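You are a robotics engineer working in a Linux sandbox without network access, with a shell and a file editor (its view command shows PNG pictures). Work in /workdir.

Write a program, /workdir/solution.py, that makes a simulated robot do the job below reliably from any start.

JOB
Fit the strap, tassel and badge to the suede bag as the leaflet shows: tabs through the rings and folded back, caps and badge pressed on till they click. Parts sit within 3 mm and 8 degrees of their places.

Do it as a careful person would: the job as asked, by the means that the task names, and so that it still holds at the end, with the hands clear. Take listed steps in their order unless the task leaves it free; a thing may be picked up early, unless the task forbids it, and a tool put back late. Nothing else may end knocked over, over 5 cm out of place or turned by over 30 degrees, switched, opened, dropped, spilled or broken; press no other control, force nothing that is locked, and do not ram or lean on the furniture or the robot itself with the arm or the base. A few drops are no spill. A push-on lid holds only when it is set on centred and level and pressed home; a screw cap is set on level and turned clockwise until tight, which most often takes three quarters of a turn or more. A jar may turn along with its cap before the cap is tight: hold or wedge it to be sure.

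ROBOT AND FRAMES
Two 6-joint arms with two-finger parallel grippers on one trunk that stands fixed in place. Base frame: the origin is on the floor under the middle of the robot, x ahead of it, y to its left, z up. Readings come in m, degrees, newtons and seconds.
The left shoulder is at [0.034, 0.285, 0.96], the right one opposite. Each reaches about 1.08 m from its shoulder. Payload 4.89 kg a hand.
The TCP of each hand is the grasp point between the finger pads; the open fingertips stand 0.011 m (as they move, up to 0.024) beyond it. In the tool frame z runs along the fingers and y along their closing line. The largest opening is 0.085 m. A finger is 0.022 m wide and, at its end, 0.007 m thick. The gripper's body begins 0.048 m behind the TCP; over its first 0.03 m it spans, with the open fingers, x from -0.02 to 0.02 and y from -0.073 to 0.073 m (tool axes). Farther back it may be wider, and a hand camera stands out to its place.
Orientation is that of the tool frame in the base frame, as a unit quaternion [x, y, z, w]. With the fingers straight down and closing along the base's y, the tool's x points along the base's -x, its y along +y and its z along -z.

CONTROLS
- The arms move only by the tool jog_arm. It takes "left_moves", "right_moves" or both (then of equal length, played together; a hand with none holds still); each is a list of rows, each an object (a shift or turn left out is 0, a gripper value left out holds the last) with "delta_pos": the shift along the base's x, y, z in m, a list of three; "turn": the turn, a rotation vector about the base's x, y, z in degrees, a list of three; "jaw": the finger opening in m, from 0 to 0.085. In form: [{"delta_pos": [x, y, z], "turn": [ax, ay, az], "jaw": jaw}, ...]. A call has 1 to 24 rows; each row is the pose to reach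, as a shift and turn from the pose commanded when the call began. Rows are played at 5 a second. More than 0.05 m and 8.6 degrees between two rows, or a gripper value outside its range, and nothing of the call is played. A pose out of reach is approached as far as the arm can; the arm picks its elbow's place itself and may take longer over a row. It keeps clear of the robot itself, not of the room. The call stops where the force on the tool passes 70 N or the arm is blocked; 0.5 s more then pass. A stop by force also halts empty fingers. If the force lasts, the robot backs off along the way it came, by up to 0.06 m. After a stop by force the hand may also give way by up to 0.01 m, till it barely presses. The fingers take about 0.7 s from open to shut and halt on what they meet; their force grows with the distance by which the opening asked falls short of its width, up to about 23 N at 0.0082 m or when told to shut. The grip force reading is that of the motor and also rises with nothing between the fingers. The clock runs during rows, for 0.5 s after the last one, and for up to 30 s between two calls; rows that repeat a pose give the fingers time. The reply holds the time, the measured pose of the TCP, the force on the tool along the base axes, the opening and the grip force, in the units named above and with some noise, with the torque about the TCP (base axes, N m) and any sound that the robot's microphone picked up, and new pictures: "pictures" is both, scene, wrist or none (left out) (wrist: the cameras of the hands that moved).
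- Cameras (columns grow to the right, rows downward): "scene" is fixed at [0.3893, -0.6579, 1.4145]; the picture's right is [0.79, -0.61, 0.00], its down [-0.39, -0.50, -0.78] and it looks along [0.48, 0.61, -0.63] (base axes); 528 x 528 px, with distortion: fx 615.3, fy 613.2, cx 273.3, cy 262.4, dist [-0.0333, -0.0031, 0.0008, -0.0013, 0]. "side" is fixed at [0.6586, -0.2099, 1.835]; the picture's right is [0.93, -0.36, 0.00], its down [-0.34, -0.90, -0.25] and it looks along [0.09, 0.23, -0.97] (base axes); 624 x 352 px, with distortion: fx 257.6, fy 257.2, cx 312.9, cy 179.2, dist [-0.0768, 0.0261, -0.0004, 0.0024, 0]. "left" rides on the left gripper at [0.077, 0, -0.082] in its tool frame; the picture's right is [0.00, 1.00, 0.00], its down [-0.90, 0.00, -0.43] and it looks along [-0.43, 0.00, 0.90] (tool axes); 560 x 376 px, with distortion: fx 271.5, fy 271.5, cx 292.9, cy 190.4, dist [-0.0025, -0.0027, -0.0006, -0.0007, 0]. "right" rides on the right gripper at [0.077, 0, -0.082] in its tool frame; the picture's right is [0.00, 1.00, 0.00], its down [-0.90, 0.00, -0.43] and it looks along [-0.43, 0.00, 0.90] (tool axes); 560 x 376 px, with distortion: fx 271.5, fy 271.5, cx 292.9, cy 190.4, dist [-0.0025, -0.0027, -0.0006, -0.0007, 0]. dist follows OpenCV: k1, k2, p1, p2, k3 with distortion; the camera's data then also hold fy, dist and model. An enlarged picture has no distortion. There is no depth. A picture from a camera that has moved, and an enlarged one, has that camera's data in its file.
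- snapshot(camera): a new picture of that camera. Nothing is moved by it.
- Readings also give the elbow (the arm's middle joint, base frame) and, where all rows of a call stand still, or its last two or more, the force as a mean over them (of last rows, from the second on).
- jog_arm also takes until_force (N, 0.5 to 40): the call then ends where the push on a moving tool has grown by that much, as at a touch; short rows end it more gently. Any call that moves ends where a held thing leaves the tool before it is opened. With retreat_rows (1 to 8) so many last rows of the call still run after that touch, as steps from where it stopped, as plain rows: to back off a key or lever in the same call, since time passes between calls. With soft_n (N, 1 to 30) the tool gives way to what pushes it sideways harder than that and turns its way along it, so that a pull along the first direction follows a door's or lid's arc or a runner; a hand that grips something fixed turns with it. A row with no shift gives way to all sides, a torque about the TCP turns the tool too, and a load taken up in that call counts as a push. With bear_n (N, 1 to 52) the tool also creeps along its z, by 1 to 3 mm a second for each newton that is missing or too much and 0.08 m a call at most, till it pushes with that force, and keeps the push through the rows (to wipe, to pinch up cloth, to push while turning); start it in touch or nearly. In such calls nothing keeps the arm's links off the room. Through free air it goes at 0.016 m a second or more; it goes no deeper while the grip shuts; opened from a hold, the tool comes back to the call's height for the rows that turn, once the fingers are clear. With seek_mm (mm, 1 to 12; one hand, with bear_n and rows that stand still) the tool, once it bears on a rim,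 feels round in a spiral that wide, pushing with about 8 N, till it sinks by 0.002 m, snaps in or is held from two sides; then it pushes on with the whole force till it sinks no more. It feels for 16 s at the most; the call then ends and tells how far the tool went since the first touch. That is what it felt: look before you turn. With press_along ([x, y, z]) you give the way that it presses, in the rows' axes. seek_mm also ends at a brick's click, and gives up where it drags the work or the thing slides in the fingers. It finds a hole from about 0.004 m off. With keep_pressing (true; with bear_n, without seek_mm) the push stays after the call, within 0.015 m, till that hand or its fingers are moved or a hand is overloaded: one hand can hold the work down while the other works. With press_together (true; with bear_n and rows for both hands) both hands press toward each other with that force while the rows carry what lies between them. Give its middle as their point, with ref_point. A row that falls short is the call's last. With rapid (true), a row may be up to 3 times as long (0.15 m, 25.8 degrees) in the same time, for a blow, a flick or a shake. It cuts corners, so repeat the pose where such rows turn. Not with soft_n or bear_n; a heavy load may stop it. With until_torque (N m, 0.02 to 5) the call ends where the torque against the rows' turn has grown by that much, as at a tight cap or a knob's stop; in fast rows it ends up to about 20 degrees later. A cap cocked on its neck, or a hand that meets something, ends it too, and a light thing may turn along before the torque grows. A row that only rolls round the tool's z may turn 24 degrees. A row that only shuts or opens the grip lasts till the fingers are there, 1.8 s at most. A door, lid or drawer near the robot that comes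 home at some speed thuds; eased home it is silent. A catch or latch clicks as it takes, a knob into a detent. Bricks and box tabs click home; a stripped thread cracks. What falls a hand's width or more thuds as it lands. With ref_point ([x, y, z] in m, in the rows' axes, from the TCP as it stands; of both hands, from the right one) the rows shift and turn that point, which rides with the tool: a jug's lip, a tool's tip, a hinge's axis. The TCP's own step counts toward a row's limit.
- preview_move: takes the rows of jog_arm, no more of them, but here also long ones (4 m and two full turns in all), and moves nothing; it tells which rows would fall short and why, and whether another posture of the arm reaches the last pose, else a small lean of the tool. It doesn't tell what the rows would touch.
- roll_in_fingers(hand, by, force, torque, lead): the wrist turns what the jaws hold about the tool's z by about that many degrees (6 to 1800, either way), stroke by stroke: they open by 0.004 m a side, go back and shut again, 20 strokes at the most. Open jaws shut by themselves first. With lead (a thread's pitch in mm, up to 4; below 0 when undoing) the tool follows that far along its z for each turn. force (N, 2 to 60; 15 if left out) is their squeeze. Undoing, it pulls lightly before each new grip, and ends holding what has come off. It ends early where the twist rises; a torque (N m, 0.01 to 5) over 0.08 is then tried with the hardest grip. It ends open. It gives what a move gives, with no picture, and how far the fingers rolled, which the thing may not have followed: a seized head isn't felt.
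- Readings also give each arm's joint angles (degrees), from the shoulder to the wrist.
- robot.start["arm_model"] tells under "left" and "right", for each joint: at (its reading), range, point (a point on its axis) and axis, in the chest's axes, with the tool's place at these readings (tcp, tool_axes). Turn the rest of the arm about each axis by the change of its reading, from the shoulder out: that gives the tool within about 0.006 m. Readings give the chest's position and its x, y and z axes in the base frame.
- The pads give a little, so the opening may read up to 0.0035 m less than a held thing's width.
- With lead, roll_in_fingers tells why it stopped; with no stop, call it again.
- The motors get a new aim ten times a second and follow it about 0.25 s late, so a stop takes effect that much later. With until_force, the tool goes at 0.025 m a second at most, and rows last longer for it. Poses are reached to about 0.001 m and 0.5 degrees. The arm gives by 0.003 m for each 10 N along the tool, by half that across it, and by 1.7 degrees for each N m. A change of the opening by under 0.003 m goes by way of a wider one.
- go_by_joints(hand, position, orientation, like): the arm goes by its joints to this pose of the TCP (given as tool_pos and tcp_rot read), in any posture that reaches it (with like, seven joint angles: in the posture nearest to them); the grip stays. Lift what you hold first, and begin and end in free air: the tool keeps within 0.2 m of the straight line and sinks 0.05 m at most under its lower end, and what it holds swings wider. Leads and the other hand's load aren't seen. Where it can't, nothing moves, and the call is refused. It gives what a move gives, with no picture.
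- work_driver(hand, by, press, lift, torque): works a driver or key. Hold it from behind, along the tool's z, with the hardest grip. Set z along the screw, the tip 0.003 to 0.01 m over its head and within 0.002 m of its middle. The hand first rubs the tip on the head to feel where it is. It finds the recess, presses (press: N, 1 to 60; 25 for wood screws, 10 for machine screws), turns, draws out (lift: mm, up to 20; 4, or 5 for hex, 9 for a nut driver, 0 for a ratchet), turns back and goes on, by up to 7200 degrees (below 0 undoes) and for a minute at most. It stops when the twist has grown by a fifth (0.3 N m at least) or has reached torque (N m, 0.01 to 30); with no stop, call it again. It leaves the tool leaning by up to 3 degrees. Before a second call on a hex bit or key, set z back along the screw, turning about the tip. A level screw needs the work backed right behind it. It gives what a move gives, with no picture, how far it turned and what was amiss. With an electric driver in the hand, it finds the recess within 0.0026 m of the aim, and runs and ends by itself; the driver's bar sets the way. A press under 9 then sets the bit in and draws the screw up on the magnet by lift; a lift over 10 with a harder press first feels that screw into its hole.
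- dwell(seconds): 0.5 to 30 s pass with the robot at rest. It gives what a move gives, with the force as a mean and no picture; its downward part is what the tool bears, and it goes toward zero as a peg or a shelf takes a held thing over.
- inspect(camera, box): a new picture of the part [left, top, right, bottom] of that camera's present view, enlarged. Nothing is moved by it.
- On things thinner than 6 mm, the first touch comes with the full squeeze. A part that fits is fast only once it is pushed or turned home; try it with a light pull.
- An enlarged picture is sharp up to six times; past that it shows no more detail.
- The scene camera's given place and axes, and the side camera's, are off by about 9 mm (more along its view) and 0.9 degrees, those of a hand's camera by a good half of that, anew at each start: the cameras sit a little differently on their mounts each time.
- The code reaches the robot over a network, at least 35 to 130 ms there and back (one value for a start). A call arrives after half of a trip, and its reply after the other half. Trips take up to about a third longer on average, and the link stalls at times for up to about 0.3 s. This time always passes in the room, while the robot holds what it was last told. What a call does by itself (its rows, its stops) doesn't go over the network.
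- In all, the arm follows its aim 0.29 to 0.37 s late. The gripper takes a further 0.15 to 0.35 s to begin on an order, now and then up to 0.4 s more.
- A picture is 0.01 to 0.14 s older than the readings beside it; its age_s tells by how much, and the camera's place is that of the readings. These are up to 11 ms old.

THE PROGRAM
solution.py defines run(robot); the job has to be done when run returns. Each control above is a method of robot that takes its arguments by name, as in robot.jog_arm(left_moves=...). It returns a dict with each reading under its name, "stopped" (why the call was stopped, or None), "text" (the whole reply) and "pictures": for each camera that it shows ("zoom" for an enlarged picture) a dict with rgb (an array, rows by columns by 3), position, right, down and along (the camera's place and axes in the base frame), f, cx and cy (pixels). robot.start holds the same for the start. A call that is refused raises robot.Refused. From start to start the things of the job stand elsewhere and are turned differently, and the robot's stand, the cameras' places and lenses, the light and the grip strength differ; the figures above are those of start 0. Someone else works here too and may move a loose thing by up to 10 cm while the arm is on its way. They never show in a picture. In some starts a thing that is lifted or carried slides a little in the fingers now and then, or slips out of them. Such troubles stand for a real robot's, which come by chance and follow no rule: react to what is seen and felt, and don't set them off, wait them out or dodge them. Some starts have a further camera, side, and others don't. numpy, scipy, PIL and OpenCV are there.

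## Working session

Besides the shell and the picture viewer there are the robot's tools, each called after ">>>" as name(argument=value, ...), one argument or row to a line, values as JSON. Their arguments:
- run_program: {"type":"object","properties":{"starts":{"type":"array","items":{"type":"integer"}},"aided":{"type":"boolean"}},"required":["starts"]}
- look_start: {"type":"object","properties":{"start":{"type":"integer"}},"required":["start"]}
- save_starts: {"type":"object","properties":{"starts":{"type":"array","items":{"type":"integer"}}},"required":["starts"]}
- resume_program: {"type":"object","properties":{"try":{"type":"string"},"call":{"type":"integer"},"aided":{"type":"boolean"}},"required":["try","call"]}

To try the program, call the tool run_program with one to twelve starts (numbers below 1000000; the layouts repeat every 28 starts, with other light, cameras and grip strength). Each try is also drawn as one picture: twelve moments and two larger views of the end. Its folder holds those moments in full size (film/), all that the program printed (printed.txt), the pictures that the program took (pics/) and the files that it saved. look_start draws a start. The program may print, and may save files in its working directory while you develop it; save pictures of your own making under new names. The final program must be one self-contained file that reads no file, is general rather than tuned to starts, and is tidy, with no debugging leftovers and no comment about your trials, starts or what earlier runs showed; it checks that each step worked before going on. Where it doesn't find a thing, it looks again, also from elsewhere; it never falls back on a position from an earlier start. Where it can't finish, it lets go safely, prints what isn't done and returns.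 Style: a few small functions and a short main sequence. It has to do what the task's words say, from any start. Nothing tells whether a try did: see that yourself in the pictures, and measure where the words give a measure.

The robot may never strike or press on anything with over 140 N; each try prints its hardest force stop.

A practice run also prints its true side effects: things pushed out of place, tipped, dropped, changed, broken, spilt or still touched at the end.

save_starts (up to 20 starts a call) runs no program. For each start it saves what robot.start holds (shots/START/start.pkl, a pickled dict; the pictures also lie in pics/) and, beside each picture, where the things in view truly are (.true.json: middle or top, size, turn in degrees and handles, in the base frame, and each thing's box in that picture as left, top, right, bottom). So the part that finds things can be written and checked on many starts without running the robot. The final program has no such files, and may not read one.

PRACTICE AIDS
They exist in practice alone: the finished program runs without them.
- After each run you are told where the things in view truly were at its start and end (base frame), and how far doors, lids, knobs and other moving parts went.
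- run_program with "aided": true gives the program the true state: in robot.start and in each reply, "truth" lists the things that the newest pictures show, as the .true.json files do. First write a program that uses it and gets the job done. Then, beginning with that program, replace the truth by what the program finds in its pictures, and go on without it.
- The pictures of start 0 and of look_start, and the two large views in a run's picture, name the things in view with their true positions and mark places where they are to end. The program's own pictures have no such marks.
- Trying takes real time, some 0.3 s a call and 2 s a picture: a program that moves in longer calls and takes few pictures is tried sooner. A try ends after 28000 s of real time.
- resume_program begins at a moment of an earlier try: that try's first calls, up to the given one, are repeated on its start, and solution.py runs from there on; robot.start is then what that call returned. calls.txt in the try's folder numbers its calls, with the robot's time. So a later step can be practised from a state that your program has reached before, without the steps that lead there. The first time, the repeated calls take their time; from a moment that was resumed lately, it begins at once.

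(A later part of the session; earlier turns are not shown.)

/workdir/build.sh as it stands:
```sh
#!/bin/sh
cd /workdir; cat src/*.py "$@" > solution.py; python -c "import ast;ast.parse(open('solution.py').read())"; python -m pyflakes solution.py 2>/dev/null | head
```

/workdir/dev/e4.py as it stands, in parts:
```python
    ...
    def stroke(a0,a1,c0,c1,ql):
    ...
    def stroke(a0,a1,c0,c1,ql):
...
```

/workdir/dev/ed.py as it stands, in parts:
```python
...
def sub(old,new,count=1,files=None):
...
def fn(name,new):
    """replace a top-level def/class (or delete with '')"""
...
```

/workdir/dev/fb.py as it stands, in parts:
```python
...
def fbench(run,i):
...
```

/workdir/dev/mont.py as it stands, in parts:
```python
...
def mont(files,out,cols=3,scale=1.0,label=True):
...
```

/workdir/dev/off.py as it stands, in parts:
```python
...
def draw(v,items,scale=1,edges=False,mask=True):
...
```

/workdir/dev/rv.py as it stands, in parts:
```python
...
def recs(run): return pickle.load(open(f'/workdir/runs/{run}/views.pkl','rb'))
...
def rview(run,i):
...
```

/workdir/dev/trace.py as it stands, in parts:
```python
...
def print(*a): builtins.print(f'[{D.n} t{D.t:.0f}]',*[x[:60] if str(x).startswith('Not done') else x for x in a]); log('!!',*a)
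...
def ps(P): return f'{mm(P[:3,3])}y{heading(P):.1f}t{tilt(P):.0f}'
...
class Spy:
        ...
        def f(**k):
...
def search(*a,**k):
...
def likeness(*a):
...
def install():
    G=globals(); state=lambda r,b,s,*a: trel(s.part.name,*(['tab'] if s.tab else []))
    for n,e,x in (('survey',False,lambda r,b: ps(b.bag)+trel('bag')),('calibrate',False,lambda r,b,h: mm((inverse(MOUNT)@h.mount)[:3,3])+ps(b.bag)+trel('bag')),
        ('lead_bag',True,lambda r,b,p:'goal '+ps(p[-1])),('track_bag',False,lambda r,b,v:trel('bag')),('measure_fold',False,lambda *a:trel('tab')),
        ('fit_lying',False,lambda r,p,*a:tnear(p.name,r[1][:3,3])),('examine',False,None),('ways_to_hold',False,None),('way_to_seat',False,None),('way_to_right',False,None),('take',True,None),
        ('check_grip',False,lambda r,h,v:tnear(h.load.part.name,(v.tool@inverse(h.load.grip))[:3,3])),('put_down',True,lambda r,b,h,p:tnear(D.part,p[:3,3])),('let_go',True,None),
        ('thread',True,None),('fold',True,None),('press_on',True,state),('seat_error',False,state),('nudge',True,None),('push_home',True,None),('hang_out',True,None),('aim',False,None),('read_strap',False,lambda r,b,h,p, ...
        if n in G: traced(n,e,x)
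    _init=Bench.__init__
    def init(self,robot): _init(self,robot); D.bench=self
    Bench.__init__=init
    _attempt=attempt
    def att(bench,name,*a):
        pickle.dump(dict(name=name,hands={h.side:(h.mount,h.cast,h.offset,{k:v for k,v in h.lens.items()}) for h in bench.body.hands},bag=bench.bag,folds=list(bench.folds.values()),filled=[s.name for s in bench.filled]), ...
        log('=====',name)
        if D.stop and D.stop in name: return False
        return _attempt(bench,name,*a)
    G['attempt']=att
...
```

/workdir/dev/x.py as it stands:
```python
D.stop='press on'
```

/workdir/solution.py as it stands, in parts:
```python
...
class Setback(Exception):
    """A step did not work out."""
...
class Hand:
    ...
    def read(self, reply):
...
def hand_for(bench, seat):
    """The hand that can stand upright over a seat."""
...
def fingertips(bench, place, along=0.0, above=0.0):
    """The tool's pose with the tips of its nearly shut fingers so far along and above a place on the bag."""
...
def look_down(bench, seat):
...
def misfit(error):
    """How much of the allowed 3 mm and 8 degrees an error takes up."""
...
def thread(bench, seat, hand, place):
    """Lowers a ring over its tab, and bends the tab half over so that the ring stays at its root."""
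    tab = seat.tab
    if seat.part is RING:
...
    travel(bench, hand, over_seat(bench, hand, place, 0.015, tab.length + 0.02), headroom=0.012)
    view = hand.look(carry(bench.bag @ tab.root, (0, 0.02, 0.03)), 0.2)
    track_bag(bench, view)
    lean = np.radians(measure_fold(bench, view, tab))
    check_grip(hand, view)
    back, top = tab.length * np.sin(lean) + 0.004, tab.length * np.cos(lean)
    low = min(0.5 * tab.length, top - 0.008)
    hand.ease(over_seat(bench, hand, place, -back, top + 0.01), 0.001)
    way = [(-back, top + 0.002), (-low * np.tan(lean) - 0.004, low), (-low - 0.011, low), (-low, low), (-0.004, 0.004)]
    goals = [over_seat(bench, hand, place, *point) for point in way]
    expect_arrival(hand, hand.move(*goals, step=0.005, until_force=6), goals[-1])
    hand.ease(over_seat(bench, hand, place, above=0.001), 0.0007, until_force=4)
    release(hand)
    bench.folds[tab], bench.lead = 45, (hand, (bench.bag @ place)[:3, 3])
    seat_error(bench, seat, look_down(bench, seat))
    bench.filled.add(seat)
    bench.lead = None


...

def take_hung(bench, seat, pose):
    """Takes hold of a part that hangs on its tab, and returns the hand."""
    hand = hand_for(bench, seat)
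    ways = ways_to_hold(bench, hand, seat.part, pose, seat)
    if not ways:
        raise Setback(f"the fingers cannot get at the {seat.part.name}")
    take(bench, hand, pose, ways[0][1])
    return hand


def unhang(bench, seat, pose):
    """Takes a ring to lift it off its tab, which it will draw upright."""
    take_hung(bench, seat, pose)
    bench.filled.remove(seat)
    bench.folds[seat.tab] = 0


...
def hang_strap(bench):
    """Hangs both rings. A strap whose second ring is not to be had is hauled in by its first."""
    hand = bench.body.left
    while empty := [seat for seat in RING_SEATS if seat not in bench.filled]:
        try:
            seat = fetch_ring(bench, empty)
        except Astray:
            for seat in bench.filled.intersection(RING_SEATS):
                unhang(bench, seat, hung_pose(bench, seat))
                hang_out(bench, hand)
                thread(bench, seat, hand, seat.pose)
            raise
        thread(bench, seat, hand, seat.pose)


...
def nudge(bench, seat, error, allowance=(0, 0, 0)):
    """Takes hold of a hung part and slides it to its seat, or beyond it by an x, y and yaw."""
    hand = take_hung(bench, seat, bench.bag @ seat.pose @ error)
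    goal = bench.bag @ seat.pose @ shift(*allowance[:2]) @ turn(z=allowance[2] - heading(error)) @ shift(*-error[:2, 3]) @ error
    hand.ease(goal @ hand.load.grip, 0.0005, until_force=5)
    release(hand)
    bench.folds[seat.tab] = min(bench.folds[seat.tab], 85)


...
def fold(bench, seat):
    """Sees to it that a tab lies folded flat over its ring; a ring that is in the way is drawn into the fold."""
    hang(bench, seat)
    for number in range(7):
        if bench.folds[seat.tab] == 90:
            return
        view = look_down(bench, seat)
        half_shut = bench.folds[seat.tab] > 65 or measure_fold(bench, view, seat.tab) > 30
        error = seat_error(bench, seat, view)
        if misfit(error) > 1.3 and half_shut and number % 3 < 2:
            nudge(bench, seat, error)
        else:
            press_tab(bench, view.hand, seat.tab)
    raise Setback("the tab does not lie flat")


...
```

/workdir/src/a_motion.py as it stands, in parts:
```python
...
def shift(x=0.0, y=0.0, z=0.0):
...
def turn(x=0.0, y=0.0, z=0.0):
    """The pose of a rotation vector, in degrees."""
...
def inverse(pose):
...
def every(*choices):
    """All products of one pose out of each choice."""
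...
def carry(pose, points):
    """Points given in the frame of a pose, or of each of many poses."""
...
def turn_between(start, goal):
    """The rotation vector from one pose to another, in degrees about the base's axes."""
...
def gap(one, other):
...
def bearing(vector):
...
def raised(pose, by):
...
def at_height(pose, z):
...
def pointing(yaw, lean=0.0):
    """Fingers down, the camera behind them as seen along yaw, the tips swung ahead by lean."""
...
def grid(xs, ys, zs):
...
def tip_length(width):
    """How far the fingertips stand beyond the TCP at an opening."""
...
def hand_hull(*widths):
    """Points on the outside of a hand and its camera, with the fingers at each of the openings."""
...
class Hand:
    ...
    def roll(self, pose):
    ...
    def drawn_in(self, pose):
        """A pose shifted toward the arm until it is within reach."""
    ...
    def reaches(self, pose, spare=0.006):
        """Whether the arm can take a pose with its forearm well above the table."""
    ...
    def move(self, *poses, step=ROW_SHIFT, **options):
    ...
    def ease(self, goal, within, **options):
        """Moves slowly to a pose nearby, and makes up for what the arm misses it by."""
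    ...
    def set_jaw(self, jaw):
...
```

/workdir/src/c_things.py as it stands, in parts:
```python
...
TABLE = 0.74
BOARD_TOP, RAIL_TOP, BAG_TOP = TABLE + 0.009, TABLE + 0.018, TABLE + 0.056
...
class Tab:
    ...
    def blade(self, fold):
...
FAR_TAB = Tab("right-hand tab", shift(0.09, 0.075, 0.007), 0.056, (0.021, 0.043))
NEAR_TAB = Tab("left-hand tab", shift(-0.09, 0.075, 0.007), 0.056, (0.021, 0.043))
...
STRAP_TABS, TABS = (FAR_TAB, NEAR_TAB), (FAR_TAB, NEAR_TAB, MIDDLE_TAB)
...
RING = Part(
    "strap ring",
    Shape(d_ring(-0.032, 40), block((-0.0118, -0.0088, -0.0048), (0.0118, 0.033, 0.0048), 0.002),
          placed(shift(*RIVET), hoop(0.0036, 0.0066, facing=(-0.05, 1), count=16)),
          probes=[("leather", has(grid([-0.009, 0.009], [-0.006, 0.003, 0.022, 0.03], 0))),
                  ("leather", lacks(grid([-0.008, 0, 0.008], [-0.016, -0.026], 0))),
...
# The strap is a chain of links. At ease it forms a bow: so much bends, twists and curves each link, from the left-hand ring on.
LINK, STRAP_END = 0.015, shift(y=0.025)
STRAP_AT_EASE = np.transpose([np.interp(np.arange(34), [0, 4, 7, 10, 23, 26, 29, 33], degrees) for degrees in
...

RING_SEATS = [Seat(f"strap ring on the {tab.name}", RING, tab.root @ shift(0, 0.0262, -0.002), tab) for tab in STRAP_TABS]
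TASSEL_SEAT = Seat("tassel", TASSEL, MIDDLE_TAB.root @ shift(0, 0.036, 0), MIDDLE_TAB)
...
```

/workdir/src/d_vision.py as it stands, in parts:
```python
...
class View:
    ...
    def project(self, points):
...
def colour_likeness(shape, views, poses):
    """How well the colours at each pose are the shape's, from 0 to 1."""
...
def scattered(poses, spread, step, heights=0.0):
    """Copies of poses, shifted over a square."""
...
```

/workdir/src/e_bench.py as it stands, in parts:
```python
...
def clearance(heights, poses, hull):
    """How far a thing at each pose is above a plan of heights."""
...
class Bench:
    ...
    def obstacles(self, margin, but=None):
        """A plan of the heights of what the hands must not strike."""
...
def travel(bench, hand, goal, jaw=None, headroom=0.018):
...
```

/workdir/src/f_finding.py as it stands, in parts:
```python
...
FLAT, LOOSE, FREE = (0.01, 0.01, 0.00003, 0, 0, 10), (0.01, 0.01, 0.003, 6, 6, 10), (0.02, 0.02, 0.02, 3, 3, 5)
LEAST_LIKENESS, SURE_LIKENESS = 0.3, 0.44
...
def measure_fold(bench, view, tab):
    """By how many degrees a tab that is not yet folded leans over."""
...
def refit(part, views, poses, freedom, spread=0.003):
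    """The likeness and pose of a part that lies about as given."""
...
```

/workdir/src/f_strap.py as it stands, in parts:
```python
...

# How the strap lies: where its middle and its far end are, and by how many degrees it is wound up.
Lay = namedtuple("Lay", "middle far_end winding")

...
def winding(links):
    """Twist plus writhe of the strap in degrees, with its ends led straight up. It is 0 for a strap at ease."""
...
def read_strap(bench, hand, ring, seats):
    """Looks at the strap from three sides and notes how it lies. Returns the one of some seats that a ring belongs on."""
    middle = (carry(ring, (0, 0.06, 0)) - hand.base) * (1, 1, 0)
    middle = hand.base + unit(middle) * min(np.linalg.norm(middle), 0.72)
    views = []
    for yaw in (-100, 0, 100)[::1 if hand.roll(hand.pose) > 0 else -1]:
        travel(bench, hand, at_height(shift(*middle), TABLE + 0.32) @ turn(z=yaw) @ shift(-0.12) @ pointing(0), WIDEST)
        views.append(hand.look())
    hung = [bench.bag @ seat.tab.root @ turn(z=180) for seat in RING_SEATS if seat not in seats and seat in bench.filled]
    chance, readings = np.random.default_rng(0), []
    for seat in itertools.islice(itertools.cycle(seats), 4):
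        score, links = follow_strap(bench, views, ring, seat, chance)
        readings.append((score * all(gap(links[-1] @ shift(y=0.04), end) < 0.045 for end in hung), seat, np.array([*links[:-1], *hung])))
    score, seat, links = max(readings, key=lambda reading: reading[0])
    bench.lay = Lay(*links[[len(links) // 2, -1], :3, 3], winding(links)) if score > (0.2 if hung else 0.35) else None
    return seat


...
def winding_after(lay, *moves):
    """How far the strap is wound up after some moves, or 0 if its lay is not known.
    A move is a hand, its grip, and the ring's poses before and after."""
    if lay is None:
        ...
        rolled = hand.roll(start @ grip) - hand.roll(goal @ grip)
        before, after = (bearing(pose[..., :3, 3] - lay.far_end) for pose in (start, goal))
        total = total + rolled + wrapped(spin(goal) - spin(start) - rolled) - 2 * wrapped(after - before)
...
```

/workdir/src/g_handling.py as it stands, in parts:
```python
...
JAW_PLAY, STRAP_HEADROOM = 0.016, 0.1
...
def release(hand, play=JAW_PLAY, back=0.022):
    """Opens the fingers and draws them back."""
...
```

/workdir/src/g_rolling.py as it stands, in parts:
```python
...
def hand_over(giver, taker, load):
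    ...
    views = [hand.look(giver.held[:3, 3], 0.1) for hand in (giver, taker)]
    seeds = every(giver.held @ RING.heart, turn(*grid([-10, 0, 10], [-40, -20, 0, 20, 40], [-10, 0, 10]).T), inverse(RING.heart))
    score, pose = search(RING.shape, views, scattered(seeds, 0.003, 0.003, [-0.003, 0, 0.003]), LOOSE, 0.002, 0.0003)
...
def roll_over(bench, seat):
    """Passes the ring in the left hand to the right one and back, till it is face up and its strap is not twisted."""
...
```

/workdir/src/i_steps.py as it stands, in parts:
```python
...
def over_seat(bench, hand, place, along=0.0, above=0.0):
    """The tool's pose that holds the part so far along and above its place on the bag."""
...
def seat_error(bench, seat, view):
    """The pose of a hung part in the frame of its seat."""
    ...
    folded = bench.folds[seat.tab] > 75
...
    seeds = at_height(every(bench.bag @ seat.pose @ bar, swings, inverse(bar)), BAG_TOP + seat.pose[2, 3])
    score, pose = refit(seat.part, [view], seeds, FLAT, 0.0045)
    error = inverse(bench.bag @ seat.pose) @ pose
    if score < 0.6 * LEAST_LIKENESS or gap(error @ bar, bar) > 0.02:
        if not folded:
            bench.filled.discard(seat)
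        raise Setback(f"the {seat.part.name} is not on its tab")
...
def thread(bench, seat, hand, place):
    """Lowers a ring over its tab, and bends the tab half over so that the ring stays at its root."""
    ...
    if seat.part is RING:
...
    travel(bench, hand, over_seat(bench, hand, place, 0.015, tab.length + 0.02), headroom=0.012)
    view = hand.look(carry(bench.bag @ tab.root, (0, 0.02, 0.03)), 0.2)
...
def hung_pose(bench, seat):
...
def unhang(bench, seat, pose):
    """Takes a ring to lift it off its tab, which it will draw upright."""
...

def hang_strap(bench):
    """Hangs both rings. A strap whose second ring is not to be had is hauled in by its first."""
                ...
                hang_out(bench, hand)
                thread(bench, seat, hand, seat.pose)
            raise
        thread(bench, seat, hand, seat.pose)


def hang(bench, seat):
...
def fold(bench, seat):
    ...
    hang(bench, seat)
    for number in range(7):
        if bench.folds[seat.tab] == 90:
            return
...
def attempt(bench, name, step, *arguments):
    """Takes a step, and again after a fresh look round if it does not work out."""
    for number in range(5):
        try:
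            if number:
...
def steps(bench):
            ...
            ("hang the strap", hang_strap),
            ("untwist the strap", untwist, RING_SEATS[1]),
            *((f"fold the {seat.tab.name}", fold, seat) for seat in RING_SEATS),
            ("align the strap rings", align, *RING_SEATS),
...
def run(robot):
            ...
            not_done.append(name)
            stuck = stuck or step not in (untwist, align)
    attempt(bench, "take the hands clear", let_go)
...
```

View /workdir/v/a.png

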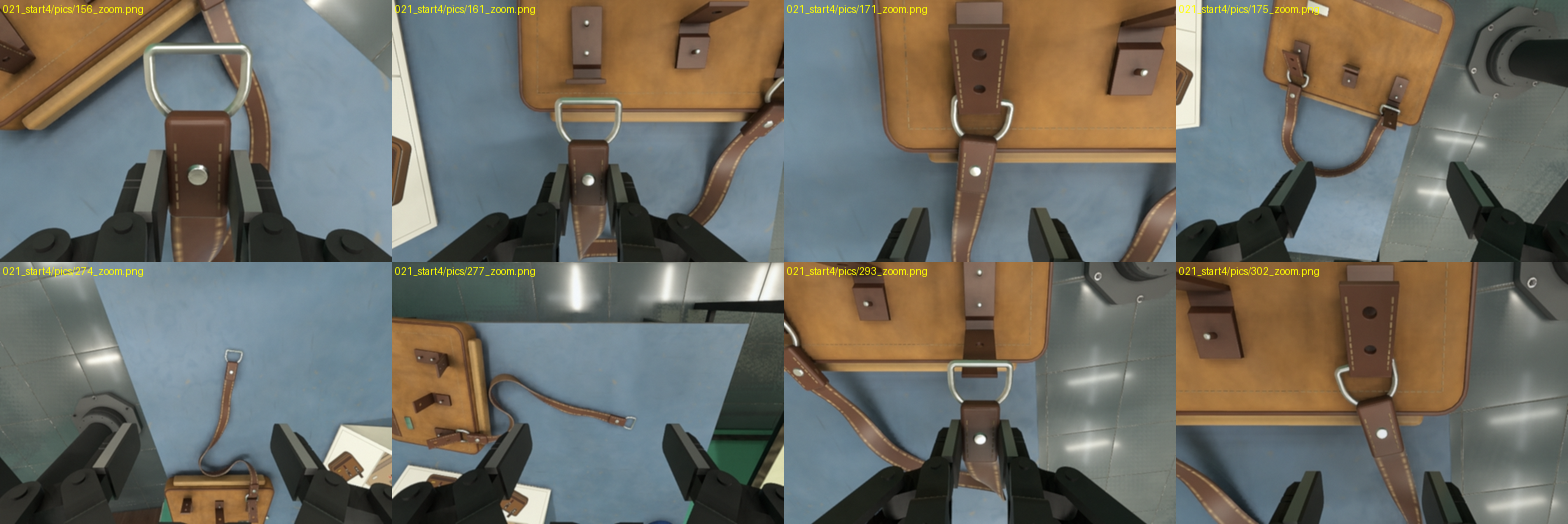

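```bash
cd /workdir/dev && cat > t1.py <<'E'
from rv import *
for run in ('021_start4','021_start8','021_start13'):
  last=None
  for i,e in enumerate(recs(run)[:48]):
    T={t['name'][0]:round(t['now']) for t in e['truth'] if 'now' in t and t['name'][0]!='m'}
    if T and T!=last: print(i,e['stack'][-1],T,end='; '); last=T
  print()
E
python t1.py; cd ..; grep -h "read_strap\|way_to_roll\|roll_over [-0-9]" runs/021_start[48]/trace.txt | sed 's/  */ /g; s/Load\[.*\] //; s/strap ring on the//' | cut -c1-150;  python dev/rv.py 4 0.7 021_start4:23,31,32,34,36,37,39,38
```

```text
0 survey {'l': 0}; 2 calibrate {'l': 0, 'r': 0}; 8 survey {'l': 0}; 10 lead_bag {'l': 0, 'r': 0}; 11 survey {'l': 0}; 19 read_strap {'l': 0, 'r': 0}; 22 thread {'l': 52, 'r': 0}; 41 t76 read_strap  left-hand tab (72, '(20.2 342.4 -42.1)') TRUE L
79 t146 read_strap  right-hand tab (440, '(-31.1 338.5 -43.8)') TRUE R
79 t146 way_to_roll (791.8 286.6 956.0)y-46.0t25 (791.8 286.6 956.0)y-46.0t155 
87 t161 way_to_roll (791.8 286.6 956.0)y-46.0t25 (791.8 286.6 956.0)y-46.0t155 
108 t207 way_to_roll (791.8 286.6 956.0)y-46.0t155 (791.8 286.6 956.0)y-46.0t25 
151 t281 read_strap  left-hand tab (31, '(21.4 316.9 -43.9)') TRUE L
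242 t436 read_strap  left-hand tab None TRUE L
43 t86 read_strap  left-hand tab (-155, '(-123.1 132.3 -47.2)') TRUE L
76 t149 read_strap  right-hand tab (396, '(19.8 255.8 -41.7)') TRUE R
76 t149 way_to_roll (741.4 278.4 956.0)y-44.3t25 (741.4 278.4 956.0)y-44.3t155 
87 t168 way_to_roll (741.4 278.4 956.0)y-44.3t25 (741.4 278.4 956.0)y-44.3t155 
110 t213 way_to_roll (741.4 278.4 956.0)y-44.3t155 (741.4 278.4 956.0)y-44.3t25 
157 t293 read_strap  left-hand tab (14, '(32.5 312.7 -44.8)') TRUE LTraceback (most recent call last):
  File "/workdir/dev/t1.py", line 6, in <module>
    if T and T!=last: print(i,e['stack'][-1],T,end='; '); last=T
                              ~~~~~~~~~~^^^^
IndexError: list index out of range
```

View /workdir/v/a.png

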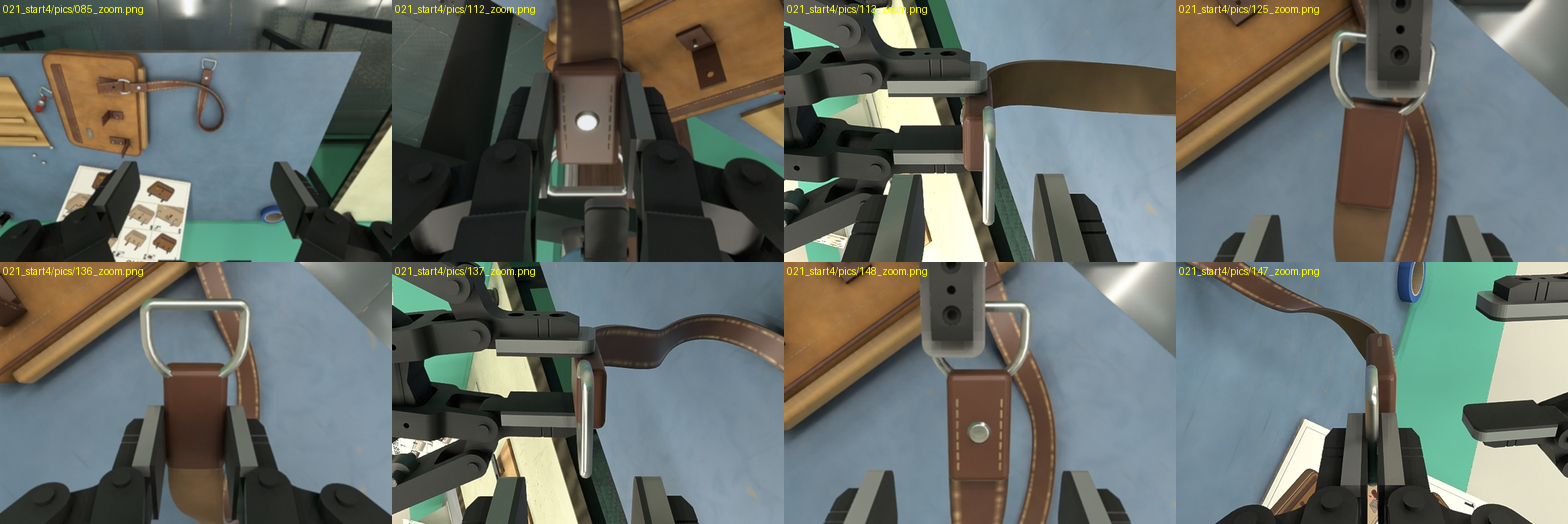

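```bash
cd /workdir/dev && cat > e9.py <<'E'
from ed import *
sub('''# How the strap lies: where its middle and its far end are, and by how many degrees it is wound up.
Lay = namedtuple("Lay", "middle far_end winding")''','''# How the strap lies: the poses of its links from a ring on, and by how many degrees it is wound up.
Lay = namedtuple("Lay", "links winding")''')
sub('Lay(*links[[len(links) // 2, -1], :3, 3], winding(links))','Lay(links, winding(links))')
sub('bearing(pose[..., :3, 3] - lay.far_end)','bearing((pose - lay.links[-1])[..., 3])')
sub('b.lay.middle','b.lay.links[17,:3,3]')
sub("('hand_over',True,None)","('hand_over',True,None),('spread_strap',True,None)")
sub('''        travel(bench, hand, hand.drawn_in(over_seat(bench, hand, place, 0.31, 0.12)), headroom=STRAP_HEADROOM)
''','''        trailing = shift(0, 0.4, 0.12) if bench.filled else place @ shift(0, 0.18, 0.16)
        travel(bench, hand, hand.drawn_in(over_seat(bench, hand, trailing)), headroom=STRAP_HEADROOM)
''')
fn('untwist','')
sub('''def hang_strap(bench):''','''def spread_strap(bench, seat):
    """Takes the strap, as it was followed from a seat, by its middle and lays it out in an even bow."""
    hand, way = bench.body.left, -np.sign(seat.pose[0, 3])
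    for offset, side in itertools.product((0, -2, 2, -4, 4), (0, 180)):
        link = bench.lay.links[len(bench.lay.links) // 2 + offset]
        start = shift(*link[:2, 3], max(link[2, 3] - 0.012, TABLE + 0.0015)) @ pointing(bearing(link[:, 1]) + side)
        goal = at_height(bench.bag @ STRAP_MIDDLE @ shift(way * offset * LINK), TABLE + 0.004) @ pointing(90 - 90 * way + side)
        start, goal = tools = raised(np.array([start, goal]), tip_length(0))
        if (link[2, 3] > TABLE - 0.01 and hand.reaches(tools).all() and np.ptp(hand.roll(tools)) < 180
                and clearance(bench.obstacles(0.004), tools, hand_hull(0.045)).min() > 0):
            travel(bench, hand, raised(start, 0.03), 0.045, 0.07)
            hand.ease(start, 0.002, until_force=3)
            hand.set_jaw(0)
            hand.move(*raised(tools, 0.02), goal, step=0.01, until_force=4)
            release(hand, 0.03, 0.06)
            return


def tidy_strap(bench):
    """Looks at the hung strap. If it is twisted, a ring is hung anew; if it lies askew, it is spread out."""
    for seat in 2 * RING_SEATS[::-1]:
        pose = hung_pose(bench, seat)
        read_strap(bench, bench.body.left, pose, [seat])
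        if abs(winding_after(bench.lay)) > 180:
            unhang(bench, seat, pose)
            roll_over(bench, seat)
            thread(bench, seat, bench.body.left, seat.pose)
        elif bench.lay:
            if gap(bench.lay.links[len(bench.lay.links) // 2], bench.bag @ STRAP_MIDDLE) < 0.02:
                return
            spread_strap(bench, seat)


def hang_strap(bench):''')
sub('''            raise
        thread(bench, seat, hand, seat.pose)
''','''            raise
        thread(bench, seat, hand, seat.pose)
        if len(empty) == 1:
            tidy_strap(bench)
''')
sub('LINK, STRAP_END = 0.015, shift(y=0.025)','LINK, STRAP_END, STRAP_MIDDLE = 0.015, shift(y=0.025), shift(0, 0.318, -0.044)')
sub('''            ("untwist the strap", untwist, RING_SEATS[1]),
''','')
sub('step not in (untwist, align)','step is not align')
sub('''    for number in range(5):
        try:''','''    for number in range(7):
        try:''')
sub('''    swings = turn(*grid([-2, -10] if folded else [-2, -10, -18], 0, np.linspace(-1, 1, 13) * (24 if folded else 60)).T)
    seeds = at_height(every(bench.bag @ seat.pose @ bar, swings, inverse(bar)), BAG_TOP + seat.pose[2, 3])
    score, pose = refit(seat.part, [view], seeds, FLAT, 0.0045)
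''','''    swings = turn(*grid([-2, -10] if folded else [-2, -10, -18], 0, np.linspace(-1, 1, 13) * (24 if folded else 60)).T)
    seeds = at_height(every(bench.bag @ seat.pose @ bar, swings, inverse(bar)), BAG_TOP + seat.pose[2, 3])
    score, pose = refit(seat.part, [view], seeds, FLAT, 0.0045)
    if score < LEAST_LIKENESS:
        rolled = refit(seat.part, [view], every(seeds, turn(y=[-40, -20, 20, 40])), (0.01, 0.01, 0.0005, 6, 6, 10))
        score, pose = rolled if rolled[0] > 1.2 * score else (score, pose)
''')
sub('turn(*grid([-10, 0, 10], [-40, -20, 0, 20, 40], [-10, 0, 10]).T)','turn(*grid([-20, 0, 20], [-40, -20, 0, 20, 40], [-30, -15, 0, 15, 30]).T)')
E
python e9.py; cd ..; ./build.sh dev/trace.py dev/x.py; cat > dev/t1.py <<'E'
from fb import *
for i in (43,48,42,88):
    b=fbench('021_start4',i); b.folds=dict.fromkeys(TABS,45); v=rview('021_start4',i); s=RING_SEATS[i!=42]
    try: E=seat_error(b,s,v); print(i,ps(E),likeness(RING.shape,[v],b.bag@s.pose@E,.0005),measure_fold(b,v,s.tab))
    except Setback as e: print(e)
E
cd dev; python t1.py
```

```text
the strap ring is not on its tab
the strap ring is not on its tab
42 (1.0 -1.5 0.0)y-6.6t2 [0.3758] 47.0
88 (-4.0 -2.7 -0.0)y15.7t2 [0.3853] 52.0
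```

```bash
cd /workdir/dev && cat > t1.py <<'E'
from fb import *
run='021_start4'; i=43
b=fbench(run,i+1); v=rview(run,i); s=RING_SEATS[1]
sc,P=search(RING.shape,[v],scattered(every(b.bag@s.pose,turn(*grid([-40,-30,-20,-10,0],[-30,0,30],[-10,0,10]).T)),0.004,0.002,[-.004,0]),LOOSE,0.002,0.0004)
print(sc,ps(inverse(b.bag)@P),turn_between(np.eye(4),inverse(b.bag)@P))
mont([draw(v,[(RING.shape,P)],2)[100:700,300:900]],'/workdir/v/a.png',1,1)
E
python t1.py
```

```text
0.14994118265699086 (-91.9 95.7 1.6)y10.3t48 [-41.0095  25.4781  -0.752 ]
```

View /workdir/v/a.png

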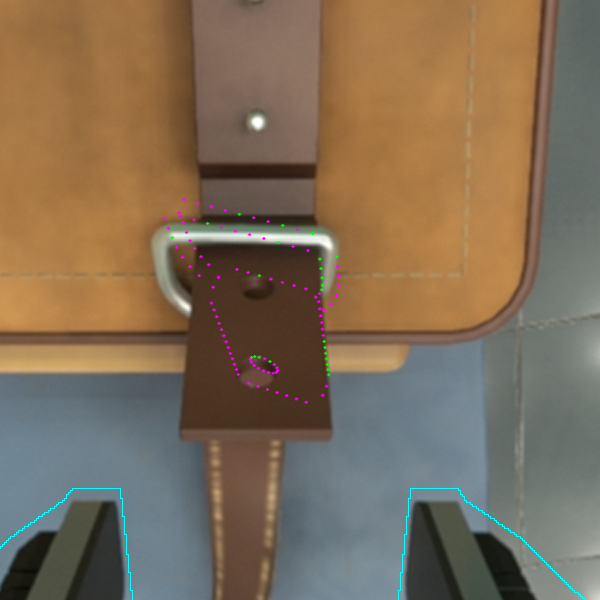

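```bash
cd /workdir/dev && cat > t1.py <<'E'
from fb import *
run='021_start4'; ims=[]
for i,t in ((43,-25),(41,0)):
    b=fbench(run,i+1); v=rview(run,i); tab=NEAR_TAB if t else FAR_TAB; f=np.arange(-28,66.)
    P=b.bag@tab.blade(f); s=likeness(tab.shape,[v],P,0.0005); print(f[s.argmax()],s.max().round(2),s[t+25:t+32].round(2),colour_likeness(tab.shape,[v],P)[t+28])
    c=(3*v.project(carry(b.bag@tab.blade(t),(0,0,.03)))).astype(int).clip(230,None)
    ims.append(draw(v,[(tab.shape,b.bag@tab.blade(t))],3)[c[1]-230:c[1]+230,c[0]-200:c[0]+200])
mont(ims,'/workdir/v/a.png',2,1)
E
python t1.py
```

```text
-24.0 0.46 [0.26 0.3  0.31 0.38 0.46 0.39 0.35] 0.7412874589355161
0.0 0.5 [0.1  0.17 0.22 0.5  0.26 0.18 0.19] 0.9611958456837797
```

```bash
cd /workdir/dev && cat > e9.py <<'E'
from ed import *
fn('press_tab','')
fn('seat_error','''
def press_tab(bench, seat, flat):
    """Pushes a tab back with the fingertips, half over or flat over its studs. Their height tells whether it lies flat."""
    hand, tab = hand_for(bench, seat), seat.tab
    radius = np.mean([gap(at_height(tab.root, 0), stud) for stud in tab.studs])
    way = [(0.036, tab.length + 0.01), (0.036, radius + 0.004), (0, radius)]
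    way += [(-0.7 * radius, 0.6 * radius), (-radius, 0.008), (-radius, -0.003)] if flat else [(0.011 - radius, radius)]
    over, beside, *stroke = (fingertips(bench, tab.root, *point) for point in way)
    hand.move(*[over] * 4, beside, step=0.02, jaw=0.009)
    hand.move(*stroke, step=0.004, until_force=9)
    bench.folds[tab] = 45 if not flat else 90 if gap(hand.pose, fingertips(bench, tab.root, -radius)) < 0.0035 else 70
    hand.move(raised(stroke[-1], 0.038))


def seat_error(bench, seat):
    """Looks at a hung part, after leaning over a tab that would hide it. Returns its pose in the frame of its seat."""
    view = look_down(bench, seat)
    if bench.folds[seat.tab] < 70 and measure_fold(bench, view, seat.tab) < 25:
        press_tab(bench, seat, flat=False)
        view = look_down(bench, seat)
    bar = inverse(seat.pose) @ seat.tab.root
    folded = bench.folds[seat.tab] > 75
    swings = turn(*grid([-2, -10] if folded else [-2, -10, -18], 0, np.linspace(-1, 1, 13) * (24 if folded else 60)).T)
    seeds = at_height(every(bench.bag @ seat.pose @ bar, swings, inverse(bar)), BAG_TOP + seat.pose[2, 3])
    score, pose = refit(seat.part, [view], seeds, FLAT, 0.0045)
    error = inverse(bench.bag @ seat.pose) @ pose
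    if score < 0.6 * LEAST_LIKENESS or gap(error @ bar, bar) > 0.02:
        if not folded:
            bench.filled.discard(seat)
        raise Setback(f"the {seat.part.name} is not on its tab")
    return error
''')
fn('hung_pose','')
sub('seat_error(bench, seat, look_down(bench, seat))','seat_error(bench, seat)',0)
sub('''def take_hung(bench, seat, pose):
    """Takes hold of a part that hangs on its tab, and returns the hand."""
    hand = hand_for(bench, seat)
''','''def take_hung(bench, seat, error):
    """Takes hold of a part that hangs on its tab, and returns the hand."""
    hand, pose = hand_for(bench, seat), bench.bag @ seat.pose @ error
''')
sub('''def unhang(bench, seat, pose):''','def unhang(bench, seat, error):')
sub('''    take_hung(bench, seat, pose)
''','''    take_hung(bench, seat, error)
''')
sub('take_hung(bench, seat, bench.bag @ seat.pose @ error)','take_hung(bench, seat, error)')
sub('unhang(bench, seat, hung_pose(bench, seat))','unhang(bench, seat, seat_error(bench, seat))')
sub('''        pose = hung_pose(bench, seat)
        read_strap(bench, bench.body.left, pose, [seat])''','''        error = seat_error(bench, seat)
        read_strap(bench, bench.body.left, bench.bag @ seat.pose @ error, [seat])''')
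sub('unhang(bench, seat, pose)','unhang(bench, seat, error)')
sub('''        view = look_down(bench, seat)
        half_shut = bench.folds[seat.tab] > 65 or measure_fold(bench, view, seat.tab) > 30
        error = seat_error(bench, seat, view)
        if misfit(error) > 1.3 and half_shut and number % 3 < 2:''','''        error = seat_error(bench, seat)
        if misfit(error) > 1.3 and number % 3 < 2:''')
sub('press_tab(bench, view.hand, seat.tab)','press_tab(bench, seat, flat=True)')
sub("lambda r,b,h,t:b.folds[t]","lambda r,b,s:b.folds[s.tab]")
E
python e9.py; cd ..; ./build.sh dev/trace.py dev/x.py; cat > dev/names.py <<'E'
# poor man's pyflakes: undefined and unused top-level names
import ast,builtins,symtable,sys,re
s=open('/workdir/solution.py').read().split('# ---- dev only')[0]; T=symtable.symtable(s,'s','exec'); top={x.get_name() for x in T.get_symbols() if x.is_assigned() or x.is_imported() or x.is_namespace()}
def walk(t):
    for x in t.get_symbols():
        if x.is_global() and x.is_referenced() and x.get_name() not in top and not hasattr(builtins,x.get_name()): print('undefined',x.get_name(),'in',t.get_name())
    for c in t.get_children(): walk(c)
walk(T)
print('unused',[n for n in top if len(re.findall(r'\b'+n+r'\b',s))<2], 'long',[i+1 for i,l in enumerate(s.split('\n')) if len(l)>135])
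E
python dev/names.py
```

```text
unused ['run'] long [442, 1197, 1242, 1442, 1501]
```

>>> run_program(
  starts=[4,8,9,10,7,11],
  aided=true,
)

```text
start 4: the program ran to its end; ended at 454 s after 252 calls; force stops 0; side effects: none; picture: runs/022_start4/film.png
truly, at the start (base frame, m): tan suede bag middle [0.774, 0.112, 0.775], turned 1.0 degrees; red tassel middle [0.747, -0.113, 0.747], turned -133.0 degrees; strap ring middle [0.811, 0.607, 0.745], turned 141.0 degrees; strap ring middle [0.663, 0.403, 0.756], turned 120.0 degrees; rivet cap middle [0.997, -0.236, 0.745], turned -175.0 degrees; rivet cap middle [0.925, -0.173, 0.745], turned 19.0 degrees; rivet cap middle [0.961, -0.252, 0.745], turned 80.0 degrees; rivet cap middle [0.756, -0.386, 0.745], turned -146.0 degrees; rivet cap middle [0.911, -0.059, 0.745], turned 171.0 degrees; brass badge middle [0.805, -0.318, 0.761], turned -91.0 degrees; left leather tab middle [0.683, 0.181, 0.831], turned to 0.0 degrees (shut 90.0, open 0.0); middle leather tab middle [0.773, 0.136, 0.821], turned to -0.0 degrees (shut 90.0, open 0.0); right leather tab middle [0.863, 0.184, 0.831], turned to 0.0 degrees (shut 90.0, open 0.0); looped shoulder strap middle [0.767, 0.452, 0.754], its own corners [[0.792, 0.602, 0.745], [0.67, 0.416, 0.743], [0.668, 0.42, 0.766], [0.811, 0.587, 0.746]], 67% lying open
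truly, at the end (base frame, m): tan suede bag middle [0.758, 0.074, 0.775], turned -9.0 degrees; red tassel middle [0.747, -0.113, 0.747], turned -133.0 degrees; strap ring middle [0.685, 0.185, 0.801], turned -10.0 degrees; strap ring middle [0.862, 0.156, 0.801], turned -10.0 degrees; rivet cap middle [0.997, -0.236, 0.745], turned -175.0 degrees; rivet cap middle [0.925, -0.173, 0.745], turned 19.0 degrees; rivet cap middle [0.961, -0.252, 0.745], turned 80.0 degrees; rivet cap middle [0.756, -0.386, 0.745], turned -146.0 degrees; rivet cap middle [0.911, -0.059, 0.745], turned 171.0 degrees; brass badge middle [0.805, -0.318, 0.761], turned -91.0 degrees; left leather tab middle [0.676, 0.13, 0.803], turned to 90.0 degrees (shut 90.0, open 0.0); looped shoulder strap middle [0.796, 0.301, 0.77], its own corners [[0.699, 0.199, 0.8], [0.853, 0.174, 0.8], [0.877, 0.17, 0.8], [0.676, 0.203, 0.8]], 99% lying open
truly, parts that move: left leather tab turns from 90 (shut) to 0 (open) degrees: 0 at the start, 0 to 90 on the way, 90 at the end; middle leather tab turns from 90 (shut) to 0 (open) degrees: -0 at the start, -0.3 to -0 on the way, -0.3 at the end; right leather tab turns from 90 (shut) to 0 (open) degrees: 0 at the start, 0 to 90 on the way, 90 at the end
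[83 t156] hang the strap: the strap ring slipped out of the fingers
[252 t454] Not done: press on cap 1 of the right-hand tab; press on cap
[252 t454] real 378 pics 70

start 8: the program ran to its end; ended at 373 s after 199 calls; force stops 0; side effects: none; picture: runs/022_start8/film.png
truly, at the start (base frame, m): tan suede bag middle [0.851, 0.073, 0.775], turned 178.0 degrees; red tassel middle [0.652, -0.214, 0.756], turned 108.0 degrees; strap ring middle [0.75, 0.505, 0.745], turned 159.0 degrees; strap ring middle [0.661, 0.3, 0.745], turned -166.0 degrees; rivet cap middle [0.894, -0.103, 0.745], turned -77.0 degrees; rivet cap middle [0.923, -0.151, 0.745], turned -171.0 degrees; rivet cap middle [0.852, -0.171, 0.754], turned 109.0 degrees; rivet cap middle [0.881, -0.357, 0.745], turned -46.0 degrees; rivet cap middle [0.695, -0.285, 0.754], turned -67.0 degrees; brass badge middle [0.756, -0.234, 0.761], turned -82.0 degrees; looped shoulder strap middle [0.691, 0.293, 0.76], its own corners [[0.733, 0.494, 0.745], [0.677, 0.288, 0.746], [0.653, 0.282, 0.746], [0.755, 0.485, 0.745]], 79% lying open; rivet board middle [0.737, -0.186, 0.749], turned -82.0 degrees; right leather tab middle [0.758, 0.006, 0.831], turned to -0.0 degrees (shut 90.0, open 0.0); middle leather tab middle [0.85, 0.049, 0.821], turned to 0.0 degrees (shut 90.0, open 0.0)
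truly, at the end (base frame, m): tan suede bag middle [0.724, 0.054, 0.775], turned 21.0 degrees; red tassel middle [0.652, -0.216, 0.756], turned 108.0 degrees; strap ring middle [0.606, 0.111, 0.801], turned 23.0 degrees; strap ring middle [0.774, 0.176, 0.801], turned 20.0 degrees; rivet cap middle [0.894, -0.103, 0.745], turned -77.0 degrees; rivet cap middle [0.923, -0.151, 0.745], turned -171.0 degrees; rivet cap middle [0.852, -0.171, 0.754], turned 109.0 degrees; rivet cap middle [0.881, -0.357, 0.745], turned -46.0 degrees; rivet cap middle [0.695, -0.286, 0.754], turned -67.0 degrees; brass badge middle [0.756, -0.235, 0.761], turned -82.0 degrees; looped shoulder strap middle [0.642, 0.266, 0.769], its own corners [[0.61, 0.131, 0.8], [0.757, 0.187, 0.8], [0.78, 0.195, 0.8], [0.588, 0.121, 0.8]], 100% lying open
truly, parts that move: right leather tab turns from 90 (shut) to 0 (open) degrees: -0 at the start, -0 to 90 on the way, 90 at the end; middle leather tab turns from 90 (shut) to 0 (open) degrees: 0 at the start, -0.7 to 2.6 on the way, -0.2 at the end; left leather tab turns from 90 (shut) to 0 (open) degrees: -0 at the start, -0 to 90 on the way, 90 at the end
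[199 t373] Not done: press on cap 1 of the right-hand tab; press on cap
[199 t373] real 285 pics 56

start 9: the program ran to its end; ended at 370 s after 195 calls; force stops 0; side effects: none; picture: runs/022_start9/film.png
truly, at the start (base frame, m): tan suede bag middle [0.858, -0.072, 0.775], turned -151.0 degrees; red tassel middle [0.723, -0.536, 0.756], turned -112.0 degrees; strap ring middle [0.649, 0.312, 0.746], turned -73.0 degrees; strap ring middle [0.676, 0.252, 0.745], turned 84.0 degrees; rivet cap middle [0.683, -0.422, 0.754], turned -62.0 degrees; rivet cap middle [0.852, -0.368, 0.754], turned -175.0 degrees; rivet cap middle [0.967, -0.335, 0.745], turned 140.0 degrees; rivet cap middle [0.694, -0.303, 0.745], turned 96.0 degrees; rivet cap middle [0.822, -0.299, 0.745], turned -156.0 degrees; brass badge middle [0.825, -0.489, 0.761], turned -81.0 degrees; right leather tab middle [0.813, -0.177, 0.831], turned to 0.0 degrees (shut 90.0, open 0.0); rivet board middle [0.805, -0.441, 0.749], turned -81.0 degrees; looped shoulder strap middle [0.594, 0.273, 0.657], its own corners [[0.637, 0.296, 0.746], [0.659, 0.241, 0.745], [0.661, 0.265, 0.746], [0.63, 0.318, 0.746]], 55% lying open; middle leather tab middle [0.87, -0.093, 0.821], turned to -0.0 degrees (shut 90.0, open 0.0)
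truly, at the end (base frame, m): tan suede bag middle [0.782, -0.002, 0.775], turned 0.0 degrees; red tassel middle [0.723, -0.536, 0.756], turned -112.0 degrees; strap ring middle [0.692, 0.095, 0.801], turned 3.0 degrees; strap ring middle [0.871, 0.095, 0.801], turned -2.0 degrees; rivet cap middle [0.683, -0.422, 0.754], turned -62.0 degrees; rivet cap middle [0.852, -0.368, 0.754], turned -175.0 degrees; rivet cap middle [0.967, -0.335, 0.745], turned 140.0 degrees; rivet cap middle [0.694, -0.303, 0.745], turned 96.0 degrees; rivet cap middle [0.822, -0.299, 0.745], turned -156.0 degrees; brass badge middle [0.825, -0.489, 0.761], turned -81.0 degrees
truly, parts that move: right leather tab turns from 90 (shut) to 0 (open) degrees: 0 at the start, 0 to 90 on the way, 90 at the end; middle leather tab turns from 90 (shut) to 0 (open) degrees: -0 at the start, -0.8 to 3 on the way, 0.6 at the end; left leather tab turns from 90 (shut) to 0 (open) degrees: 0 at the start, 0 to 90 on the way, 90 at the end
[195 t370] Not done: press on cap 1 of the right-hand tab; press on cap
[195 t370] real 294 pics 57

start 10: the program ran to its end; ended at 300 s after 156 calls; force stops 0; side effects: none; picture: runs/022_start10/film.png
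truly, at the start (base frame, m): tan suede bag middle [0.766, -0.098, 0.775], turned -90.0 degrees; red tassel middle [0.633, -0.485, 0.758], turned 76.0 degrees; strap ring middle [0.718, 0.325, 0.745], turned -139.0 degrees; strap ring middle [0.709, 0.167, 0.745], turned 171.0 degrees; rivet cap middle [0.905, -0.325, 0.745], turned -65.0 degrees; rivet cap middle [0.858, -0.546, 0.745], turned 155.0 degrees; rivet cap middle [0.824, -0.278, 0.745], turned -102.0 degrees; rivet cap middle [0.865, -0.505, 0.754], turned -115.0 degrees; rivet cap middle [0.924, -0.262, 0.745], turned -114.0 degrees; brass badge middle [0.761, -0.459, 0.761], turned -91.0 degrees; rivet board middle [0.75, -0.409, 0.749], turned -91.0 degrees; right leather tab middle [0.836, -0.189, 0.831], turned to 0.0 degrees (shut 90.0, open 0.0); looped shoulder strap middle [0.778, 0.148, 0.758], its own corners [[0.719, 0.305, 0.745], [0.719, 0.149, 0.745], [0.695, 0.153, 0.746], [0.737, 0.321, 0.745]], 96% lying open; left leather tab middle [0.837, -0.009, 0.831], turned to 0.0 degrees (shut 90.0, open 0.0); middle leather tab middle [0.791, -0.098, 0.821], turned to -0.0 degrees (shut 90.0, open 0.0)
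truly, at the end (base frame, m): tan suede bag middle [0.738, -0.111, 0.775], turned 0.0 degrees; red tassel middle [0.633, -0.485, 0.758], turned 76.0 degrees; strap ring middle [0.648, -0.015, 0.801], turned 0.0 degrees; strap ring middle [0.828, -0.015, 0.801], turned -3.0 degrees; rivet cap middle [0.905, -0.325, 0.745], turned -65.0 degrees; rivet cap middle [0.858, -0.546, 0.745], turned 155.0 degrees; rivet cap middle [0.824, -0.278, 0.745], turned -102.0 degrees; rivet cap middle [0.865, -0.505, 0.754], turned -115.0 degrees; rivet cap middle [0.924, -0.262, 0.745], turned -114.0 degrees; brass badge middle [0.761, -0.459, 0.761], turned -91.0 degrees
truly, parts that move: right leather tab turns from 90 (shut) to 0 (open) degrees: 0 at the start, 0 to 90 on the way, 90 at the end; left leather tab turns from 90 (shut) to 0 (open) degrees: 0 at the start, 0 to 90 on the way, 90 at the end; middle leather tab turns from 90 (shut) to 0 (open) degrees: -0 at the start, -0.6 to 0.3 on the way, 0.3 at the end
[156 t300] Not done: press on cap 1 of the right-hand tab; press on cap
[156 t300] real 234 pics 47

start 7: the program ran to its end; ended at 320 s after 162 calls; force stops 0; side effects: none; picture: runs/022_start7/film.png
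truly, at the start (base frame, m): tan suede bag middle [0.9, -0.088, 0.775], turned 94.0 degrees; red tassel middle [0.671, -0.134, 0.747], turned -161.0 degrees; strap ring middle [0.686, 0.378, 0.745], turned 9.0 degrees; strap ring middle [0.764, 0.318, 0.745], turned 122.0 degrees; rivet cap middle [0.744, -0.247, 0.745], turned -30.0 degrees; rivet cap middle [0.97, -0.278, 0.745], turned 150.0 degrees; rivet cap middle [0.745, -0.145, 0.745], turned 176.0 degrees; rivet cap middle [0.998, -0.4, 0.745], turned 59.0 degrees; rivet cap middle [0.851, -0.369, 0.754], turned 97.0 degrees; brass badge middle [0.798, -0.465, 0.761], turned -99.0 degrees; looped shoulder strap middle [0.643, 0.303, 0.766], its own corners [[0.695, 0.395, 0.745], [0.757, 0.3, 0.745], [0.744, 0.32, 0.745], [0.672, 0.392, 0.745]], 100% lying open; right leather tab middle [0.823, -0.003, 0.831], turned to 0.0 degrees (shut 90.0, open 0.0); left leather tab middle [0.837, -0.183, 0.831], turned to 0.0 degrees (shut 90.0, open 0.0); rivet board middle [0.795, -0.414, 0.749], turned -99.0 degrees; middle leather tab middle [0.876, -0.089, 0.821], turned to -0.0 degrees (shut 90.0, open 0.0)
truly, at the end (base frame, m): tan suede bag middle [0.781, 0.042, 0.775], turned -9.0 degrees; red tassel middle [0.671, -0.134, 0.747], turned -161.0 degrees; strap ring middle [0.708, 0.152, 0.801], turned -8.0 degrees; strap ring middle [0.885, 0.124, 0.801], turned -10.0 degrees; rivet cap middle [0.744, -0.247, 0.745], turned -30.0 degrees; rivet cap middle [0.97, -0.278, 0.745], turned 150.0 degrees; rivet cap middle [0.745, -0.145, 0.745], turned 176.0 degrees; rivet cap middle [0.998, -0.4, 0.745], turned 59.0 degrees; rivet cap middle [0.851, -0.369, 0.754], turned 97.0 degrees; brass badge middle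 [0.798, -0.465, 0.761], turned -99.0 degrees
truly, parts that move: right leather tab turns from 90 (shut) to 0 (open) degrees: 0 at the start, 0 to 90 on the way, 90 at the end; left leather tab turns from 90 (shut) to 0 (open) degrees: 0 at the start, 0 to 90 on the way, 90 at the end; middle leather tab turns from 90 (shut) to 0 (open) degrees: -0 at the start, -1.1 to 0.3 on the way, 0.3 at the end
[162 t320] Not done: press on cap 1 of the right-hand tab; press on cap
[162 t320] real 247 pics 49

start 11: the program ran to its end; ended at 428 s after 250 calls; force stops 0; side effects: none; picture: runs/022_start11/film.png
truly, at the start (base frame, m): tan suede bag middle [0.744, 0.077, 0.775], turned -90.0 degrees; red tassel middle [0.768, -0.235, 0.756], turned 76.0 degrees; strap ring middle [0.753, 0.432, 0.745], turned -5.0 degrees; strap ring middle [0.679, 0.372, 0.749], turned 45.0 degrees; rivet cap middle [0.9, -0.035, 0.745], turned 177.0 degrees; rivet cap middle [0.894, -0.129, 0.754], turned -136.0 degrees; rivet cap middle [0.878, -0.415, 0.745], turned 16.0 degrees; rivet cap middle [0.603, -0.001, 0.745], turned 45.0 degrees; rivet cap middle [1.003, -0.259, 0.745], turned 64.0 degrees; brass badge middle [0.847, -0.287, 0.761], turned -72.0 degrees; middle leather tab middle [0.769, 0.077, 0.821], turned to -0.0 degrees (shut 90.0, open 0.0); rivet board middle [0.821, -0.243, 0.749], turned -72.0 degrees; left leather tab middle [0.815, 0.167, 0.831], turned to 0.0 degrees (shut 90.0, open 0.0); right leather tab middle [0.815, -0.013, 0.831], turned to 0.0 degrees (shut 90.0, open 0.0)
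truly, at the end (base frame, m): tan suede bag middle [0.723, 0.089, 0.775], turned 0.0 degrees; red tassel middle [0.768, -0.235, 0.756], turned 76.0 degrees; strap ring middle [0.814, 0.187, 0.801], turned -1.0 degrees; strap ring middle [0.633, 0.188, 0.801], turned 0.0 degrees; rivet cap middle [0.9, -0.035, 0.745], turned 177.0 degrees; rivet cap middle [0.894, -0.129, 0.754], turned -136.0 degrees; rivet cap middle [0.878, -0.415, 0.745], turned 16.0 degrees; rivet cap middle [0.608, -0.028, 0.745], turned 13.0 degrees; rivet cap middle [1.003, -0.259, 0.745], turned 64.0 degrees; brass badge middle [0.847, -0.287, 0.761], turned -72.0 degrees; looped shoulder strap middle [0.734, 0.315, 0.767], its own corners [[0.826, 0.203, 0.8], [0.621, 0.204, 0.8], [0.645, 0.204, 0.8], [0.802, 0.203, 0.8]], 95% lying open; left leather tab middle [0.633, 0.133, 0.803], turned to 90.0 degrees (shut 90.0, open 0.0); middle leather tab middle [0.723, 0.114, 0.821], turned to -0.7 degrees (shut 90.0, open 0.0)
truly, parts that move: middle leather tab turns from 90 (shut) to 0 (open) degrees: -0 at the start, -0.7 to 0.6 on the way, -0.7 at the end; left leather tab turns from 90 (shut) to 0 (open) degrees: 0 at the start, 0 to 90 on the way, 90 at the end; right leather tab turns from 90 (shut) to 0 (open) degrees: 0 at the start, 0 to 90 on the way, 90 at the end
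[250 t428] Not done: press on cap 1 of the right-hand tab; press on cap
[250 t428] real 314 pics 66
```

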